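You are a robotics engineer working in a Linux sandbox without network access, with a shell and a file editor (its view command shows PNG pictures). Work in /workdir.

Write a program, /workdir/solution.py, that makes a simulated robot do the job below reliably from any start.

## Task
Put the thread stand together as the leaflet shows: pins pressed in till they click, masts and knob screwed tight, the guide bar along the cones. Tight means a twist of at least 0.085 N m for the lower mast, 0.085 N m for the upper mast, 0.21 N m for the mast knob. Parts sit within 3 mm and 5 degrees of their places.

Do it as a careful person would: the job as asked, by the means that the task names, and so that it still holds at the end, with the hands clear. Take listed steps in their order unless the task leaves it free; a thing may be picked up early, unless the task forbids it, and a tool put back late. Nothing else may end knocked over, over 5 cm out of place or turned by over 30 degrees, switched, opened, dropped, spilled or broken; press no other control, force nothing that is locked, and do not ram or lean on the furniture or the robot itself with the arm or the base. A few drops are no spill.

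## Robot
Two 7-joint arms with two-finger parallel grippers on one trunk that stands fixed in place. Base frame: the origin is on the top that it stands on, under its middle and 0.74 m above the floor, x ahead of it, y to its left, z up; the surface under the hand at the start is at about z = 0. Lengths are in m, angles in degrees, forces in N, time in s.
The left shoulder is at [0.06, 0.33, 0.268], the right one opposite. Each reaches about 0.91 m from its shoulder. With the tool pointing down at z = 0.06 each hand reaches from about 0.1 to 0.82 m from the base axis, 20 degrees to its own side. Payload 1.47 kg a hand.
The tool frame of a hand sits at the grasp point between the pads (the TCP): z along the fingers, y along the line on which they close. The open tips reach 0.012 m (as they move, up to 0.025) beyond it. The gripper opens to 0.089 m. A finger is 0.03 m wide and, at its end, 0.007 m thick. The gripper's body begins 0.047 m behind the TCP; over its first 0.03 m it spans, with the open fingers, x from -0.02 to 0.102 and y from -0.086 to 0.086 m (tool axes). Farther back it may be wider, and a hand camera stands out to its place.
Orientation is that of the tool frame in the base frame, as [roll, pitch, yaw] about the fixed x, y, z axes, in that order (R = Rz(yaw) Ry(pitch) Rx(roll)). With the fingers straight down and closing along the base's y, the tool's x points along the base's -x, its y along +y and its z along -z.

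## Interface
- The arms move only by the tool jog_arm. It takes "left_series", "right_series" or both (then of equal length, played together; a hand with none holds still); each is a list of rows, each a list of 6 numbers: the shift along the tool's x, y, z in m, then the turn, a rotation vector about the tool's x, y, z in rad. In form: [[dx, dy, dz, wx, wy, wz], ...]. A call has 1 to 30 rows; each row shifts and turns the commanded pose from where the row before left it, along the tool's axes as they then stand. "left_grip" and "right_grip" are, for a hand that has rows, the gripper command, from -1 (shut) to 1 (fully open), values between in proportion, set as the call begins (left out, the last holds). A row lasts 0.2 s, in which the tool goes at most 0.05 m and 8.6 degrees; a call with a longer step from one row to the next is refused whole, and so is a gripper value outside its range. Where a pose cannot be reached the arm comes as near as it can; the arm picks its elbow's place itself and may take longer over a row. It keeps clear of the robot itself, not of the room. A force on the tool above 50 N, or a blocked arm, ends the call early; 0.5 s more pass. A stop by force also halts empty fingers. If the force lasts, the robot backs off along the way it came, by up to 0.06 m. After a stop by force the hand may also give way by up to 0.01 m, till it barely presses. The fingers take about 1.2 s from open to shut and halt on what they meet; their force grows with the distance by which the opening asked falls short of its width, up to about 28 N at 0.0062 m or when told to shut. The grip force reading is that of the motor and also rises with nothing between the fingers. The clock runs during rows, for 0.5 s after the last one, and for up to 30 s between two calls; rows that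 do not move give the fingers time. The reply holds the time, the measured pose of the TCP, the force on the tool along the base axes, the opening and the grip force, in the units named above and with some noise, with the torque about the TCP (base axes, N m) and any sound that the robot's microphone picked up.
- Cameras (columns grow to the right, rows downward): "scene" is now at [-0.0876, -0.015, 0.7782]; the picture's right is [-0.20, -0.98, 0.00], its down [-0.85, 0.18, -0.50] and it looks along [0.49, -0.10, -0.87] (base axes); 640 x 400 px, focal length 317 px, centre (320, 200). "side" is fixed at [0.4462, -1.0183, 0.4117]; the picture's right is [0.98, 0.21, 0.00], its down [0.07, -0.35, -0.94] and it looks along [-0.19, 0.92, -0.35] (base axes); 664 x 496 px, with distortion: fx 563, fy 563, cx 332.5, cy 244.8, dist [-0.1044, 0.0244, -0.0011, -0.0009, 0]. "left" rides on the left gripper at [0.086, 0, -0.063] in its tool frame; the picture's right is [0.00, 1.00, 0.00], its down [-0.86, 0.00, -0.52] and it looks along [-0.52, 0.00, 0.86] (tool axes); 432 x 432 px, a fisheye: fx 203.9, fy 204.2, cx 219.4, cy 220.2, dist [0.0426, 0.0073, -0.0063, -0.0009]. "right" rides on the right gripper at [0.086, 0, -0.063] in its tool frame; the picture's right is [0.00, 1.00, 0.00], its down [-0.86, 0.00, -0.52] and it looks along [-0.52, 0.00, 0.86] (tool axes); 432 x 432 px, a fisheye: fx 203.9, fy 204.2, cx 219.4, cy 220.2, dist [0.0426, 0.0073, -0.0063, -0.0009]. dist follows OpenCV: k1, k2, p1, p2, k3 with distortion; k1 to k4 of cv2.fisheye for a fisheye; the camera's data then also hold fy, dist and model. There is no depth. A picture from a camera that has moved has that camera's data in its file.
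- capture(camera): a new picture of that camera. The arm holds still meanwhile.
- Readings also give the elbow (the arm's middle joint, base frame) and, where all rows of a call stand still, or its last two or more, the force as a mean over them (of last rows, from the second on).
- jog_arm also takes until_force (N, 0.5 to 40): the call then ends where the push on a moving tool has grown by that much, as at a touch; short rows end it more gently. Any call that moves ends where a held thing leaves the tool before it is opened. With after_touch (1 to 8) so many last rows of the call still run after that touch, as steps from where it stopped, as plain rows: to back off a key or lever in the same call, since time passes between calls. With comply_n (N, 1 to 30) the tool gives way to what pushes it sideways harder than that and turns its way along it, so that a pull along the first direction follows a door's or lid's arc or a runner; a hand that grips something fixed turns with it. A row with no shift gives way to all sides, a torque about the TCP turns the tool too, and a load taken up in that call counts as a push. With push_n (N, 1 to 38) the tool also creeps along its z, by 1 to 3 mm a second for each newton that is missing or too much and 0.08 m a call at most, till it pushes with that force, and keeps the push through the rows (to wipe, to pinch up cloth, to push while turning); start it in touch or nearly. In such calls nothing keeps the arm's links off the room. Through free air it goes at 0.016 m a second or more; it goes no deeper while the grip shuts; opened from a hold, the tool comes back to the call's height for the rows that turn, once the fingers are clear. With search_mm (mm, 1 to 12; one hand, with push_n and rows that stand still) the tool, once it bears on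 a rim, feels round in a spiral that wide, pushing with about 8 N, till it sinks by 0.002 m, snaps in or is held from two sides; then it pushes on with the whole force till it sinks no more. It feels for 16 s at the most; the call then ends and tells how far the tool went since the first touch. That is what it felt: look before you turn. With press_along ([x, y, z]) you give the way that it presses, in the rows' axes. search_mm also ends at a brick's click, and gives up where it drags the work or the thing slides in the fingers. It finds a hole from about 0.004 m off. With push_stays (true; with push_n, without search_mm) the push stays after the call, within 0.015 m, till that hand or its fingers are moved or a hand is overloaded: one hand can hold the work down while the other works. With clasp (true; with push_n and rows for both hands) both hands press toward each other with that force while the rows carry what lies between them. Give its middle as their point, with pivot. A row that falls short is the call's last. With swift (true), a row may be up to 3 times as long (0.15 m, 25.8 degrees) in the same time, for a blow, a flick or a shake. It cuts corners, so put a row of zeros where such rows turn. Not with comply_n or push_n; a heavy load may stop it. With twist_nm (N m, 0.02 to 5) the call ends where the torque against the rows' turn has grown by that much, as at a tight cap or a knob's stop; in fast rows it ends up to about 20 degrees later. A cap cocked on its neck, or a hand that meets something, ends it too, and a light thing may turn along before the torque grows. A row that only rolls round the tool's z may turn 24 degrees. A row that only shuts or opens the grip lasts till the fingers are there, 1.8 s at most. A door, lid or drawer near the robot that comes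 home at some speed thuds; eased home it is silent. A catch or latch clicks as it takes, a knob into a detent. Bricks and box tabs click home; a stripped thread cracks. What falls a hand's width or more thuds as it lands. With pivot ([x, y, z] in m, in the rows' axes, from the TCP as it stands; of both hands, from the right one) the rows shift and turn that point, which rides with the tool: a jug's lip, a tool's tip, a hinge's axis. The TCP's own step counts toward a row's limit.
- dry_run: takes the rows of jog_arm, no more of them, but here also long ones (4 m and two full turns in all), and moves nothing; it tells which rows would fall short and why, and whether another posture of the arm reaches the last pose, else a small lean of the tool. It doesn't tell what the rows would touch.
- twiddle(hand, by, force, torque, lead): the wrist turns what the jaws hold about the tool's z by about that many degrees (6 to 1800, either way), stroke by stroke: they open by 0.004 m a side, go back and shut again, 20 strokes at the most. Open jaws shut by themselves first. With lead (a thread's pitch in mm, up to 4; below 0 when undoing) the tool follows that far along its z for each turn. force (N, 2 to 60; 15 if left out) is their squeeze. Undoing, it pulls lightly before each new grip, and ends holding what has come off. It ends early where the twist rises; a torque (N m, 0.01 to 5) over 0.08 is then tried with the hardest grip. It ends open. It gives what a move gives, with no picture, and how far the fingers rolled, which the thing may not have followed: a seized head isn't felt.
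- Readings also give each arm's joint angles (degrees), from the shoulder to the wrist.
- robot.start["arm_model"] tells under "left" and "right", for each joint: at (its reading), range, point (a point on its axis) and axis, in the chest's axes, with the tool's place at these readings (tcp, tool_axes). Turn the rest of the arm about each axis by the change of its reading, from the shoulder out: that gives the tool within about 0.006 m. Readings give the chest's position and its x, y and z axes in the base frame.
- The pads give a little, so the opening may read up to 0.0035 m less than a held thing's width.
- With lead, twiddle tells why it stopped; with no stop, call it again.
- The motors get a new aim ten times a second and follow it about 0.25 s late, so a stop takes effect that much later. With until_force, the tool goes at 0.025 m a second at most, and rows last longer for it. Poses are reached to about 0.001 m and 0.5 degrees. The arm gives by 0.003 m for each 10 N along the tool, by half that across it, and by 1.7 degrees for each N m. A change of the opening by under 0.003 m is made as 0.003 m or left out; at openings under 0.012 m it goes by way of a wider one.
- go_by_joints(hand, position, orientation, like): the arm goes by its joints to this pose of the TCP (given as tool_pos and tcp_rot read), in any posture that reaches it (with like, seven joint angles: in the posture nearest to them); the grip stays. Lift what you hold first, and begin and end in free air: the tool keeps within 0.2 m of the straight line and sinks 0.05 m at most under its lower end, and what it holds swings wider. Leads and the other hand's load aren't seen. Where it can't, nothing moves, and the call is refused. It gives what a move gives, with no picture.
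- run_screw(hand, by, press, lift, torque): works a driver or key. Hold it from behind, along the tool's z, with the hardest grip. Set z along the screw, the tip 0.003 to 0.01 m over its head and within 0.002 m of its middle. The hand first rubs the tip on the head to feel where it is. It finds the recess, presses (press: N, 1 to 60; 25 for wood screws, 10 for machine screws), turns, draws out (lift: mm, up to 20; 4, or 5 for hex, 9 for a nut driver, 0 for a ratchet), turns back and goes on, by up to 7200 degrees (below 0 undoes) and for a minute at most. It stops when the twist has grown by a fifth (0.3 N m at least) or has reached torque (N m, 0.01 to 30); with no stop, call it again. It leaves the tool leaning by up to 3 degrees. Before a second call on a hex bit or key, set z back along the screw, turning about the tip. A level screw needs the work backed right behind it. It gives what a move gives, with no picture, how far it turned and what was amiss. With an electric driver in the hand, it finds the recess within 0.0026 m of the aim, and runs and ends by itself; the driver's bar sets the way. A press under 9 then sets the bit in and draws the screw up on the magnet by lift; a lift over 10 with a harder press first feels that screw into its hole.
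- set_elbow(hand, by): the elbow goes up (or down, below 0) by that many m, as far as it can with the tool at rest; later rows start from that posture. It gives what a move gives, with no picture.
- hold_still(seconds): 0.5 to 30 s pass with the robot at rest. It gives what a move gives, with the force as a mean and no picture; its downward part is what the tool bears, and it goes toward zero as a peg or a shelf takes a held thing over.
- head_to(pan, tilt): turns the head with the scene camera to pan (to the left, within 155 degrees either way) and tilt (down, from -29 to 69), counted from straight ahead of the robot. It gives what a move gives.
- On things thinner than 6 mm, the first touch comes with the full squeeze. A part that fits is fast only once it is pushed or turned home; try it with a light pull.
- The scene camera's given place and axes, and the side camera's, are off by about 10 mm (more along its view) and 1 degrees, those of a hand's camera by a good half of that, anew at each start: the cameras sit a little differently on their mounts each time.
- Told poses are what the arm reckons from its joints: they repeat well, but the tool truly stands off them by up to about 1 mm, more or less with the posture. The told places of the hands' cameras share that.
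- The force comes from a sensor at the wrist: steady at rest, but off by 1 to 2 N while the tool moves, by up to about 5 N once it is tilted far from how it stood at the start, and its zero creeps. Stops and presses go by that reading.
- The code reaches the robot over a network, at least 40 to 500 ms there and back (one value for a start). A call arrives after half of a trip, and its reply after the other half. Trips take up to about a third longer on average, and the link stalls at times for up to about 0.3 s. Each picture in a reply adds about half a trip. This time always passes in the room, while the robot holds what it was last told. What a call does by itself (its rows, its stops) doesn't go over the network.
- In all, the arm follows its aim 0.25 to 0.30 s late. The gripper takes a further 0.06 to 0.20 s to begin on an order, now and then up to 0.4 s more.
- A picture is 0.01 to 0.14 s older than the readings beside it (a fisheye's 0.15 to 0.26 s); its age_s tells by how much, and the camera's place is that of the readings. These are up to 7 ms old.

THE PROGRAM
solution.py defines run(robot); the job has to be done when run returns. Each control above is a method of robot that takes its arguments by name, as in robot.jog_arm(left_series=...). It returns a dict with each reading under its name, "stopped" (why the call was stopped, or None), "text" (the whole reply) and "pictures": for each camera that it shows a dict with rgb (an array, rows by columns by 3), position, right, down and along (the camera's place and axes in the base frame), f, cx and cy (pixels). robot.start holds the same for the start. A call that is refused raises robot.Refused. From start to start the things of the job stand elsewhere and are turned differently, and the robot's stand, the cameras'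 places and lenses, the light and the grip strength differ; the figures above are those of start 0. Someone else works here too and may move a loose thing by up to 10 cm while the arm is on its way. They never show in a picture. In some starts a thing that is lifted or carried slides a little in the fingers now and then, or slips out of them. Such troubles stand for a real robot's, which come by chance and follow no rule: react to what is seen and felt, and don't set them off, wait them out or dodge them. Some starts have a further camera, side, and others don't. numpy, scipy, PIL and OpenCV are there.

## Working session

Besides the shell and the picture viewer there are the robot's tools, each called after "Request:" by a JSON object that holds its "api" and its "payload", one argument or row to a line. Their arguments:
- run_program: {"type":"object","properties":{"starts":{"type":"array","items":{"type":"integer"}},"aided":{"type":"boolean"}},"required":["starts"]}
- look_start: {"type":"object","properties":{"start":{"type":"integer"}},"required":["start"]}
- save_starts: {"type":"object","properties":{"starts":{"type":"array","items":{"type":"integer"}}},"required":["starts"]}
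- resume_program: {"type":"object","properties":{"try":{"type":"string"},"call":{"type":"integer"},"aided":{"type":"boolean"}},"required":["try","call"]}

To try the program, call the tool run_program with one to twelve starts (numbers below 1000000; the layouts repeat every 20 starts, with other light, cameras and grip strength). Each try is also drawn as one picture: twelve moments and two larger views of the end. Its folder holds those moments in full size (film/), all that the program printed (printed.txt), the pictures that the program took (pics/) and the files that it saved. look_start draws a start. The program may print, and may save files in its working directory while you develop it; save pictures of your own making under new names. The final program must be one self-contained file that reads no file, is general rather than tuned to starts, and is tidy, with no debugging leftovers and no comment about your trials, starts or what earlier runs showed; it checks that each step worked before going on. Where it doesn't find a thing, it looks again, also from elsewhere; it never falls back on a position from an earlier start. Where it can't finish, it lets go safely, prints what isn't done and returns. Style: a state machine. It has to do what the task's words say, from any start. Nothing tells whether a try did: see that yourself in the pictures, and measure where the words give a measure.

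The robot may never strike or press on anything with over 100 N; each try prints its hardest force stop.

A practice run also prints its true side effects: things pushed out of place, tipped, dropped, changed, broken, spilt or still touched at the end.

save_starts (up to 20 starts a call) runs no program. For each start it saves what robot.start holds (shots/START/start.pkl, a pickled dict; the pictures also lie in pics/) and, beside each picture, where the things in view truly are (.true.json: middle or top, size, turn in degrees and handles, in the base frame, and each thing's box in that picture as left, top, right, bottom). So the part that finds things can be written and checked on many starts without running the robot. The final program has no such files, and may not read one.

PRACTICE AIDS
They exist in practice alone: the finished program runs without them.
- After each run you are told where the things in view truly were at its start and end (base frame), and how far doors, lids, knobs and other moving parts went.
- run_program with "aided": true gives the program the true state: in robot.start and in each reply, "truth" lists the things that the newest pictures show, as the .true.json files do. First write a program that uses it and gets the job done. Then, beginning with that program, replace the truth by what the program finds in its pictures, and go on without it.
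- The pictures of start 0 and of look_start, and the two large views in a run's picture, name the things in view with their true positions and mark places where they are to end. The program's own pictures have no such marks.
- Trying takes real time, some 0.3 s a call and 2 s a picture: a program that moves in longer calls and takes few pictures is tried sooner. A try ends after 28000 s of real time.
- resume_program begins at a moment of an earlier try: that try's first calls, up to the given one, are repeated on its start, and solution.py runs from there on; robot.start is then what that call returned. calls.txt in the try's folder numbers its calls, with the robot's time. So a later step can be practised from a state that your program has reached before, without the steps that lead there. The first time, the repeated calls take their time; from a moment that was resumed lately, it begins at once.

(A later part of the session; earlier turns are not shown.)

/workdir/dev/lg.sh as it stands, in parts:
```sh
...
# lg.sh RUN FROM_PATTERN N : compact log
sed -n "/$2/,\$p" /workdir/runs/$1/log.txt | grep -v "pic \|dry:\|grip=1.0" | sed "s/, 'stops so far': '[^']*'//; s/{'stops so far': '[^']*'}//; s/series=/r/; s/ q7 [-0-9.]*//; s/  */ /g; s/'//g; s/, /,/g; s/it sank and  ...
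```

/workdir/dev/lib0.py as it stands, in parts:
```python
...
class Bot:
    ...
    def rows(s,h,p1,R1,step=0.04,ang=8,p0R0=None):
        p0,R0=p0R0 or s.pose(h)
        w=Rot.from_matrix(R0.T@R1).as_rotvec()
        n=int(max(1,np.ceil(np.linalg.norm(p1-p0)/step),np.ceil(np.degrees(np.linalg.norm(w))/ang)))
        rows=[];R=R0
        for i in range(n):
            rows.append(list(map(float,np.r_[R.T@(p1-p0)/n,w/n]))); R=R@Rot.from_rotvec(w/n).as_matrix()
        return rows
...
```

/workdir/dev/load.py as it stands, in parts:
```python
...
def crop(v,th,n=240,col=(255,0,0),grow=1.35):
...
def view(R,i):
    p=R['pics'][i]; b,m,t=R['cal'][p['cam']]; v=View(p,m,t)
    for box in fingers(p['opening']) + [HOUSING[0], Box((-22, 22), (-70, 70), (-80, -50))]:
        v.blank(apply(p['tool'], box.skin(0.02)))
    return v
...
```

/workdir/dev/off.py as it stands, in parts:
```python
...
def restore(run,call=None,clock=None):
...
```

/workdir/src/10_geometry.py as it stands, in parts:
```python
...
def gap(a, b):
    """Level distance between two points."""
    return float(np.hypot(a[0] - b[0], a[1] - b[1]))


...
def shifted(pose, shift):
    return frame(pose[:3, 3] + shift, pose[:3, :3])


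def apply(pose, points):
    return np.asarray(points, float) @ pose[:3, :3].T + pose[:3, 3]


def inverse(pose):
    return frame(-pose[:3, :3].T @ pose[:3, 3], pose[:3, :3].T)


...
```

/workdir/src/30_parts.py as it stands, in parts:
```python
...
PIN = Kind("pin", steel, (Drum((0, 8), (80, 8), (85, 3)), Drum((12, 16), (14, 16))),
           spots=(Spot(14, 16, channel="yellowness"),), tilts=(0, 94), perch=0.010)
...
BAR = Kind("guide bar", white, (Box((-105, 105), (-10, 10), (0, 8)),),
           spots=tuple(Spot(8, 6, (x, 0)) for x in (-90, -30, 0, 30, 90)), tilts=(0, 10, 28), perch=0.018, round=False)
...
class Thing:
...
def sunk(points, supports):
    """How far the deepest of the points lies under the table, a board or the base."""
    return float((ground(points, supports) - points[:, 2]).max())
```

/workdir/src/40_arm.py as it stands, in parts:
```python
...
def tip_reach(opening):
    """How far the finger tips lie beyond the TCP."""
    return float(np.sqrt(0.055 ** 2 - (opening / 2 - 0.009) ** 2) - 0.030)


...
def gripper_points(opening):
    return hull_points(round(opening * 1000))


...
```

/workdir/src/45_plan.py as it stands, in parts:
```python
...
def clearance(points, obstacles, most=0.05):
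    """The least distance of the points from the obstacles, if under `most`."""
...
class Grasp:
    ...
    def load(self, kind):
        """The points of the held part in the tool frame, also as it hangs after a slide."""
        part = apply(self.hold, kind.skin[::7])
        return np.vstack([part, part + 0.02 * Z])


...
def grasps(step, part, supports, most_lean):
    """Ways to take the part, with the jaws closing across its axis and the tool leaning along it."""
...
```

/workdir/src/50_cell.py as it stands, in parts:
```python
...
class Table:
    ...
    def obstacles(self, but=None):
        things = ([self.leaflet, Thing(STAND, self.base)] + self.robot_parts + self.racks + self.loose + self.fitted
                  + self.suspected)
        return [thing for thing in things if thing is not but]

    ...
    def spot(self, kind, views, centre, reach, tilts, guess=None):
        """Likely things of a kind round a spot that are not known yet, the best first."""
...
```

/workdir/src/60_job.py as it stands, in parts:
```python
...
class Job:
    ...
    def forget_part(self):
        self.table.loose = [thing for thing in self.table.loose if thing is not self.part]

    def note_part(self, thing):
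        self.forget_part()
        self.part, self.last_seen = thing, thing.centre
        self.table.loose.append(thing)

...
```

```bash
cd /workdir; for s in 78 70 79 74 63 71; do echo "== $s"; sed -n '/DROPPED/,$p' runs/043_start$s/log.txt | grep -E "found| plan |SETBACK|TIP_OVER|DROPPED" | sed "s/  */ /g; s/, /,/g; s/ w [0-9.]* cost.*//; s/stopped in row . ([a-z]* hand): //; s/; the comm.*//; s/ ERR.*truetilt /\//; s/SETBACK there is no way.*/NOWAY/; s/found //; s/\.[0-9]\([], ]\)/\1/g; s/ plan//;s/ASIDE/A/;s/lean /l/;s/slant /s/;s/roll //" | awk '/NOWAY/{n++} /DROPPED/{n=0} n<2' | head -24 | tr '\n' '|'; echo; done
```

```text
== 78
 158 DROPPED| 192 pin 0.43 at [499,-37,8] tilt 89/93| 213 NOWAY| 252 pin 0.49 at [386,11,8] tilt 93/93| 252 right l62 s31 -82->29| 295 SETBACK the held thing left the tool| 495 pin 0.45 at [234,110,62] tilt 0/5| 495 left l0 s0 52->52| 535 left l0 s0 -38->-40| 556 DROPPED| 616 pin 0.43 at [505,-72,8] tilt 90/3| 633 NOWAY| 830 pin 0.54 at [184,36,19] tilt 114/114| 855 A left l120 s6 67->66| 898 pin 0.60 at [124,151,6] tilt 94/93| 898 left l35 s59 79->74| 965 right l0 s0 48->48|1005 right l20 s20 76->41|
== 70
 147 DROPPED| 180 pin 0.55 at [344,130,6] tilt 93/93| 193 NOWAY| 210 pin 0.54 at [344,130,6] tilt 92/93|
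== 79
 159 DROPPED| 207 pin 0.58 at [386,-147,6] tilt 94/93| 223 A left l90 s4 -76->-9| 268 pin 0.64 at [191,170,14] tilt 94/93| 281 left l62 s32 -9->-53| 321 right l0 s0 47->47| 357 left l0 s0 -26->-20| 379 DROPPED| 419 pin 0.53 at [131,33,6] tilt 93/93| 434 NOWAY| 451 pin 0.51 at [131,33,6] tilt 94/93|
== 74
 172 DROPPED| 211 pin 0.55 at [439,63,6] tilt 92/93| 231 right l76 s16 93->58| 260 SETBACK the arm was blocked (hand on something outside)| 300 pin 0.50 at [440,64,6] tilt 92/93| 300 left l50 s42 -6->51| 357 left l0 s0 -63->-63| 363 SETBACK the part is not where it was| 799 pin 0.42 at [299,0,27] tilt 95/93| 823 left l62 s33 54->-51| 863 left l0 s0 -63->-63| 896 left l0 s0 -6->1| 918 DROPPED| 965 pin 0.56 at [140,213,11] tilt 86/85| 965 NOWAY| 991 pin 0.55 at [140,214,10] tilt 85/85|
== 63
 156 DROPPED| 200 pin 0.73 at [482,-230,42] tilt 0/0| 200 right l0 s0 76->72| 264 right l0 s0 66->65| 285 DROPPED| 324 pin 0.57 at [272,-65,62] tilt 0/0| 324 right l0 s0 10->5| 381 right l20 s20 -62->42| 409 DROPPED| 465 guide bar 0.92 at [246,-161,24] tilt 3/0| 465 right l0 s3 24->45| 513 DROPPED| 568 guide bar 1.09 at [448,-80,4] tilt 0/0| 568 right l0 s0 59->45| 611 DROPPED| 665 guide bar 1.07 at [465,-134,4] tilt 0/0| 698 right l20 s20 57->46| 720 DROPPED| 778 guide bar 1.08 at [174,-119,4] tilt 2/0| 778 A right l0 s2 20->-14| 843 guide bar 0.94 at [133,8,4] tilt 3/0| 882 left l20 s20 -44->-37| 905 DROPPED| 973 guide bar 0.79 at [183,-132,6] tilt 0/0|
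== 71
 156 DROPPED| 218 pin 0.51 at [488,-123,6] tilt 94/93| 235 NOWAY| 252 pin 0.45 at [489,-123,6] tilt 94/93|
```

```bash
cd /workdir && cat > /tmp/n1.py <<'E'
__name__='x'
exec(open('/workdir/dev/plans.py').read())
cases=[('043_start70',180.9,PIN),('043_start79',419.9,PIN),('043_start74',965.9,PIN),('043_start71',218.9,PIN),('043_start63',973.9,BAR)]
ims=[]; out=[]
for run,c,kind in cases:
    job,_=restore(run,clock=c-1); R=rec(run); T=job.table
    I=[i for i,p in enumerate(R['pics']) if p['clock']<=c][-3:]; V=[view(R,i) for i in I]
    line_=[l for l in open(f'/workdir/runs/{run}/log.txt') if 'found' in l and abs(float(l.split()[0])-c)<1.1][0]; at=np.array(eval(line_.split(' at ')[1].split(' tilt')[0]))/1000
    job.forget_part(); job.step=[s for s in job.steps if s.kind is kind and not s.part][0] if kind is PIN else job.steps[-2]
    if kind is BAR: T.fitted=T.fitted[:2]
    th=min(T.spot(kind,V,at,.12,kind.tilts),key=lambda t:gap(t.centre,at)); out.append((run,c,kind.name,th.pose))
    v=min(V,key=lambda v:gap(v.eye,at)); ims.append(crop(v,th,260,grow=3.2 if kind is PIN else 1.5))
pickle.dump(out,open('/workdir/dev/noway.pkl','wb')); cv2.imwrite('/tmp/m.png',np.hstack(ims)[...,::-1])
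E
python /tmp/n1.py
cat > dev/noway.py <<'E'
__name__='x'
exec(open('/workdir/dev/plans.py').read())
def cases():
    for run,c,name,pose in pickle.load(open('/workdir/dev/noway.pkl','rb')):
        kind=PIN if name=='pin' else BAR
        job,_=restore(run,clock=c-1); T=job.table; job.forget_part(); job.step=[s for s in job.steps if s.kind is kind and not s.part][0] if kind is PIN else job.steps[-2]
        if kind is BAR: T.fitted=T.fitted[:2]
        job.note_part(Thing(kind,pose)); yield run,job
E
cat > /tmp/n2.py <<'E'
exec(open('/workdir/dev/noway.py').read())
for run,job in cases():
    T=job.table; O=T.obstacles(job.part); rows=[]
    if job.step.kind is PIN: job.step.grips=[(0,37),(0,55),(0,72),(0,85),(0,-5)]
    for g in grasps(job.step,job.part,T.supports,180):
        for op in (g.opening,g.width+.008):
            hand=gripper_points(op); pose=g.pose
            s=max(sunk(apply(pose, hand), T.supports), sunk(apply(pose, hand[hand[:, 2] < -0.04]), T.supports) + 0.007)
            sweep = np.vstack([hand - Z * back for back in np.linspace(0, g.backoff, 4)]); sweep = np.vstack([apply(pose, sweep), apply(shifted(pose, 0.04 * Z), hand), apply(shifted(pose, 0.08 * Z), hand)])
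            d=sorted([(round(clearance(sweep,[o],.02)*1000),o.kind.name[:6]) for o in O]+[(round(-s*1000) if s>0 else 20,'ground')])
            z=apply(inverse(g.hold),Z*(tip_reach(g.width)-.003))
            rows.append((d[0][0],'l%.0f at %.0f op %.0f %s'%(g.lean,1000*z[2*job.part.kind.round],op*1000,' '.join('%s%d'%x[::-1] for x in d[:2]))))
    print(run,len(rows),' | '.join(r[1] for r in sorted(rows,reverse=True)[:6]))
E
python /tmp/n2.py
```

```text
043_start70 24 l90 at -5 op 16 bar re20 blue c20 | l76 at -4 op 23 pin ra18 bar re20 | l76 at -4 op 23 pin ra18 bar re20 | l62 at -0 op 24 pin ra17 bar re20 | l90 at -5 op 26 pin ra16 bar re20 | l62 at -0 op 24 holder16 pin ra17
043_start79 8 l120 at 81 op 16 head p1 pin2 | l120 at 81 op 26 head p-1 pin2 | l120 at 81 op 26 head p-7 pin2 | l120 at 81 op 16 head p-7 pin2 | l90 at 85 op 26 head p-21 bar re20 | l90 at 85 op 16 head p-21 bar re20
043_start74 168 l76 at -5 op 33 column14 holder18 | l76 at -5 op 33 column14 holder18 | l76 at -5 op 23 column14 bar re20 | l76 at -5 op 23 column14 bar re20 | l62 at -4 op 24 column13 holder14 | l62 at -4 op 24 column13 holder14
043_start71 176 l90 at 85 op 26 blue c-5 leafle-2 | l90 at 85 op 26 blue c-5 leafle-2 | l90 at 85 op 16 blue c-5 leafle2 | l90 at 85 op 16 blue c-5 leafle2 | l90 at 72 op 26 blue c-15 leafle-3 | l90 at 72 op 26 blue c-15 leafle-3
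043_start63 0 
```

View /tmp/m.png

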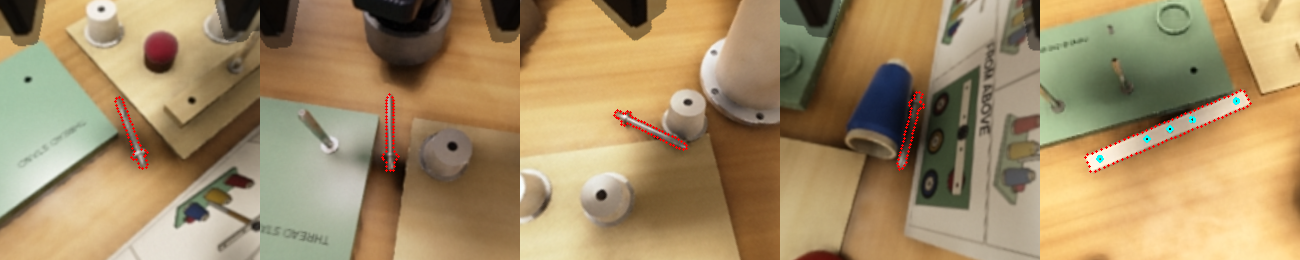

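```bash
cd /workdir && for f in runs/0{15,23,24,25,26,27,31,32,40}_*/log.txt; do awk -v f=$f '/^ *[0-9.]+ [A-Z_]+ /{if($2!="SETBACK")st=$2" "$3" "$4} /SETBACK.*(left the tool|not in the hand)/{printf "%s %s; ", substr(f,6,12), st}' $f; done; ls -d runs/0{15,23,25,26,27,31,32,40}_* | wc -l; F='s/series=/r/; s/ q7 [-0-9.]*//; s/  */ /g; s/\x27//g; s/, /,/g; s/it sank and bears again,or is held from two sides/sank/; s/ w 0.0081//'; awk '$1>250 && $1<262 || $1>325 && $1<364' runs/043_start74/log.txt | grep -v "pic \|dry:" | sed "$F" | cut -c1-175; echo;  awk '$1>270 && $1<297' runs/043_start78/log.txt | grep -v "pic \|dry:" | sed "$F" | cut -c1-195
```

```text
015_start19/ CARRY right pin; 015_start6/l LOCATE right pin; 015_start6/l LOCATE right pin; 015_start6/l SET_DOWN right pin; 023_start15/ CARRY yellow cone; 023_start17/ CARRY lower mast; 023_start19/ CARRY middle pin; 023_start19/ CARRY middle pin; 023_start4/l CARRY pincushion call; 023_start4/l CARRY pincushion call; 025_start15/ CARRY red cone; 025_start5/l CARRY middle holder; 026_start17/ CARRY middle pin; 027_start12/ CARRY right pin; 027_start12/ CARRY upper mast; 027_start18/ CARRY red cone; 027_start30/ CARRY guide bar; 027_start30/ SET_DOWN guide bar; 031_start56/ CARRY red cone; 032_start44/ CARRY red cone; 032_start48/ CARRY red cone; 040_start67/ FIT right holder; 040_start76/ FIT left pin; 040_start79/ CARRY left pin; 62
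 250.7 jog r force=10.0 r7 -> [438.7,63.0,44.9] F [0.3,0.3,-0.9] w 0.008 foot 23.3
 250.7 CARRY left pin call 109
 256.8 FIT left pin call 111
 260.1 jog r force=2.0 r13 -> [267.7,-18.1,71.7] F [0.9,-1.2,2.2] w 0.008 {stopped: row 9 (right): the arm was blocked (hand on something outside),the right wr: ,hardest pres:
 260.1 SETBACK stopped in row 9 (right hand): the arm was blocked (hand on something outside); the commanded pose is now the measured one
 260.1 RECOVER left pin call 112
 326.4 jog l force=10.0 r7 -> [427.4,76.7,45.7] F [0.3,0.5,-0.4] w 0.008 {hardest pres: 55 N} foot 24.6
 326.4 CARRY left pin call 137
 332.9 jog l r27 -> [277.4,-1.9,117.4] F [0.3,0.3,-0.6] w 0.008 {hardest pres: 55 N} foot 59.2
 332.9 FIT left pin call 139
 336.9 jog l force=2.0 r12 -> [277.5,-2.8,79.5] F [0.4,0.6,0.0] w 0.008 {stopped: row 12 (left): touch,hardest pres: 55 N} foot 21.1
 354.3 jog l mm=4 n=15 along=3 r5 -> [274.4,-6.4,76.4] F [1.3,2.6,7.7] w 0.0085 {the left too: [-0.0036,-0.0033,-0.0029],hardest pres: 55 N} foot 18.0
 356.1 jog l r1 grip=-0.42 -> [274.3,-6.4,76.5] F [0.2,0.3,-0.5] w 0.0255 {hardest pres: 55 N} foot 18.0
 357.8 jog l r4 -> [303.5,-8.3,100.3] F [0.2,0.4,-0.8] w 0.0255 {hardest pres: 55 N} 
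 357.8 PLAN left pin call 143
 357.8 plan left lean 0 slant 0 roll -63->-63 w 8.0 cost 0.00 cpu 0.1
 357.8 PICK left pin call 144
 363.8 jog l r24 grip=-0.42 -> [253.9,-0.6,158.0] F [0.1,-0.1,-0.2] w 0.0255 {hardest pres: 55 N} 
 363.8 fit: pin 0.21 at [255.0,-0.5,60.5] tilt 0 ERR [-43.0,-0.5,34.5] truetilt 93 moved [1.5,-0.1,-0.0] 
 363.8 SETBACK the part is not where it was
 363.8 RECOVER left pin call 146

 272.0 jog r r30 grip=-0.42 -> [410.2,-6.2,65.9] F [-0.1,-0.1,0.2] w 0.026 
 272.8 fit: pin 0.69 at [386.3,11.7,8.0] tilt 93 ERR [0.3,-0.3,2.0] truetilt 93 moved [-0.4,0.1,-0.0] 
 272.8 fit: pin 0.65 at [387.4,11.0,7.9] tilt 94 ERR [1.4,-1.0,1.9] truetilt 93 moved [0.1,-0.1,-0.0] 
 276.0 jog r force=6.0 r7 -> [395.7,5.2,34.0] F [0.0,0.2,0.0] w 0.026 
 277.4 jog r r1 grip=-1.0 -> [395.5,4.5,33.6] F [0.2,-0.1,0.3] w 0.008 
 279.5 jog r force=10.0 r7 -> [395.5,4.8,49.0] F [0.0,0.0,-0.2] w 0.008 foot 25.7
 279.5 CARRY left pin call 129
 285.7 FIT left pin call 131
 289.3 jog r force=2.0 r12 -> [234.0,79.4,71.0] F [0.4,0.7,0.3] w 0.0077 {stopped: row 12 (right): touch} foot 19.4
 295.1 jog r mm=4 n=15 along=3 r5 -> [229.6,77.3,61.7] F [-0.1,-0.3,0.3] w 0.0 {stopped: row 5 (right): the held thing left the tool,the right to: [-0.0047,-0.003,-0.0079]} foot 10.2
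 295.1 SETBACK stopped in row 5 (right hand): the held thing left the tool; the commanded pose is now the measured one
 295.1 RECOVER left pin call 133
 296.3 jog r r1 grip=-0.42 -> [229.7,77.4,61.7] F [-0.1,0.0,-0.2] w 0.026 foot 10.2
```

```bash
cd /workdir && wc -l src/* && ls
```

```text
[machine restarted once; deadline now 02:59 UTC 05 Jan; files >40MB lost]
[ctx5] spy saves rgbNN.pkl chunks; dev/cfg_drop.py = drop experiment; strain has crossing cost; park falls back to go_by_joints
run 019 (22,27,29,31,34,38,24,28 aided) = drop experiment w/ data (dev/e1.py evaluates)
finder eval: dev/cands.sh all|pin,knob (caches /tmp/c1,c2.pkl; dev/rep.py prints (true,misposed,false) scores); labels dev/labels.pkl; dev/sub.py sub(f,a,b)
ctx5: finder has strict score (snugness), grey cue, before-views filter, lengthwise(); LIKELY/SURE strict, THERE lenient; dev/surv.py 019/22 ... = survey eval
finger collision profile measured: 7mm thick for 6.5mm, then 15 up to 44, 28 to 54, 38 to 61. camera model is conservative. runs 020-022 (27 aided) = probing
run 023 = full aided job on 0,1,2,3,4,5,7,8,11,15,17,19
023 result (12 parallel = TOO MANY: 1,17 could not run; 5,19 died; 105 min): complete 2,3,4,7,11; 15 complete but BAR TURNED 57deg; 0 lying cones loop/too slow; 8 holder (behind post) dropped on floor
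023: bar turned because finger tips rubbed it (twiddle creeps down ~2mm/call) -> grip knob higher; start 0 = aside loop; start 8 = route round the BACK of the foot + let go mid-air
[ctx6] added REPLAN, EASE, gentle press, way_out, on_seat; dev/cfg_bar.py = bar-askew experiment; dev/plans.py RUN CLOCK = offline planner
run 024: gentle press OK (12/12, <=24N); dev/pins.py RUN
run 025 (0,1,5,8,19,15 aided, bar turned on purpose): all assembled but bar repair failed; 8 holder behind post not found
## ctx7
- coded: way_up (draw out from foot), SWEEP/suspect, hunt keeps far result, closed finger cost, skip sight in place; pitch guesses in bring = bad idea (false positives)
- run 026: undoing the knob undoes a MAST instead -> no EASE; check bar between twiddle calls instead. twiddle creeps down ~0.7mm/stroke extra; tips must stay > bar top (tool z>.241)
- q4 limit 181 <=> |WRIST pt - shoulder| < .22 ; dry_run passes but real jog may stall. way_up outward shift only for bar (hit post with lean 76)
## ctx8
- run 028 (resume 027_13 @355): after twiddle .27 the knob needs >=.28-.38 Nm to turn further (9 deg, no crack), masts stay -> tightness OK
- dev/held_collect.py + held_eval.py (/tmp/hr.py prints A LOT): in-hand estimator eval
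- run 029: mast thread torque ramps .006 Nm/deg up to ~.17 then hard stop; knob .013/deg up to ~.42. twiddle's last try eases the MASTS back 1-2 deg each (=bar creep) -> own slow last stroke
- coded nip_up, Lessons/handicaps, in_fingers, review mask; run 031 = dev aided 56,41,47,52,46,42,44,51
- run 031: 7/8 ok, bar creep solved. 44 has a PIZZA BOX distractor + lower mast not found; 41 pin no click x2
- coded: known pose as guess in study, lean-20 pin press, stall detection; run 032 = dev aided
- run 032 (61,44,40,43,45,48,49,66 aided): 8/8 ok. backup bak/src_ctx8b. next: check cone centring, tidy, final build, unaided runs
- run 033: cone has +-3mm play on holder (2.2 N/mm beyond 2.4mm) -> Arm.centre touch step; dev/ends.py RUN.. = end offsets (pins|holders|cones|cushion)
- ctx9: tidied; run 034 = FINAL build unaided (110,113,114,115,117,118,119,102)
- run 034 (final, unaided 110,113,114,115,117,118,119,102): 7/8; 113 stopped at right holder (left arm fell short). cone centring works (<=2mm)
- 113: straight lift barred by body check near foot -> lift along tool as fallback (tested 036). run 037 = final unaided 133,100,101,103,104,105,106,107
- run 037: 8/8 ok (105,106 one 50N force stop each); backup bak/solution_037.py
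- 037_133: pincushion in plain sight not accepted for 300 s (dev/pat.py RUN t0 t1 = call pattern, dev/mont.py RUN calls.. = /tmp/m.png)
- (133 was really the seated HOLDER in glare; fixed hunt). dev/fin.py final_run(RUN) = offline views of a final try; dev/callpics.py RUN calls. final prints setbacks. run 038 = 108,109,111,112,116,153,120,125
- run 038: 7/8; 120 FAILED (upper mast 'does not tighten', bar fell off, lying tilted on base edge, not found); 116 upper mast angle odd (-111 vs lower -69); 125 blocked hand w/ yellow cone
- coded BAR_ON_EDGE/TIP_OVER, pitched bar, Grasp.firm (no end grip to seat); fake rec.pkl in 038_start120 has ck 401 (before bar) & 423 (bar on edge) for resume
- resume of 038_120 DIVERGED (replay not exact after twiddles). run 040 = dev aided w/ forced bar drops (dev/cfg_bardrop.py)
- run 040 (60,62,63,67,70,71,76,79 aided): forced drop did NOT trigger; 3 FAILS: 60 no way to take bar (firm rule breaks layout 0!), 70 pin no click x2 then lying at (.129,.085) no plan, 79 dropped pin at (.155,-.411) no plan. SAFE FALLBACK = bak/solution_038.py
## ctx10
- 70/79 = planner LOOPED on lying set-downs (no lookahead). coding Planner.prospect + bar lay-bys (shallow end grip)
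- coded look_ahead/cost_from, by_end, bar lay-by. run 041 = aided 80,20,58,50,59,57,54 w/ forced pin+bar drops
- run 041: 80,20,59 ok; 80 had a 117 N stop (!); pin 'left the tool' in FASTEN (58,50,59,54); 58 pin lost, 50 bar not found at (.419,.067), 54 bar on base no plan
    25 src/00_head.py
    89 src/10_geometry.py
    43 src/15_solids.py
   138 src/20_view.py
    78 src/25_base.py
   185 src/30_parts.py
   236 src/35_find.py
   278 src/40_arm.py
   335 src/45_plan.py
   297 src/50_cell.py
   401 src/60_job.py
  2105 total
__pycache__
bak
dev
pics
runs
shots
solution.py
src
start0
```

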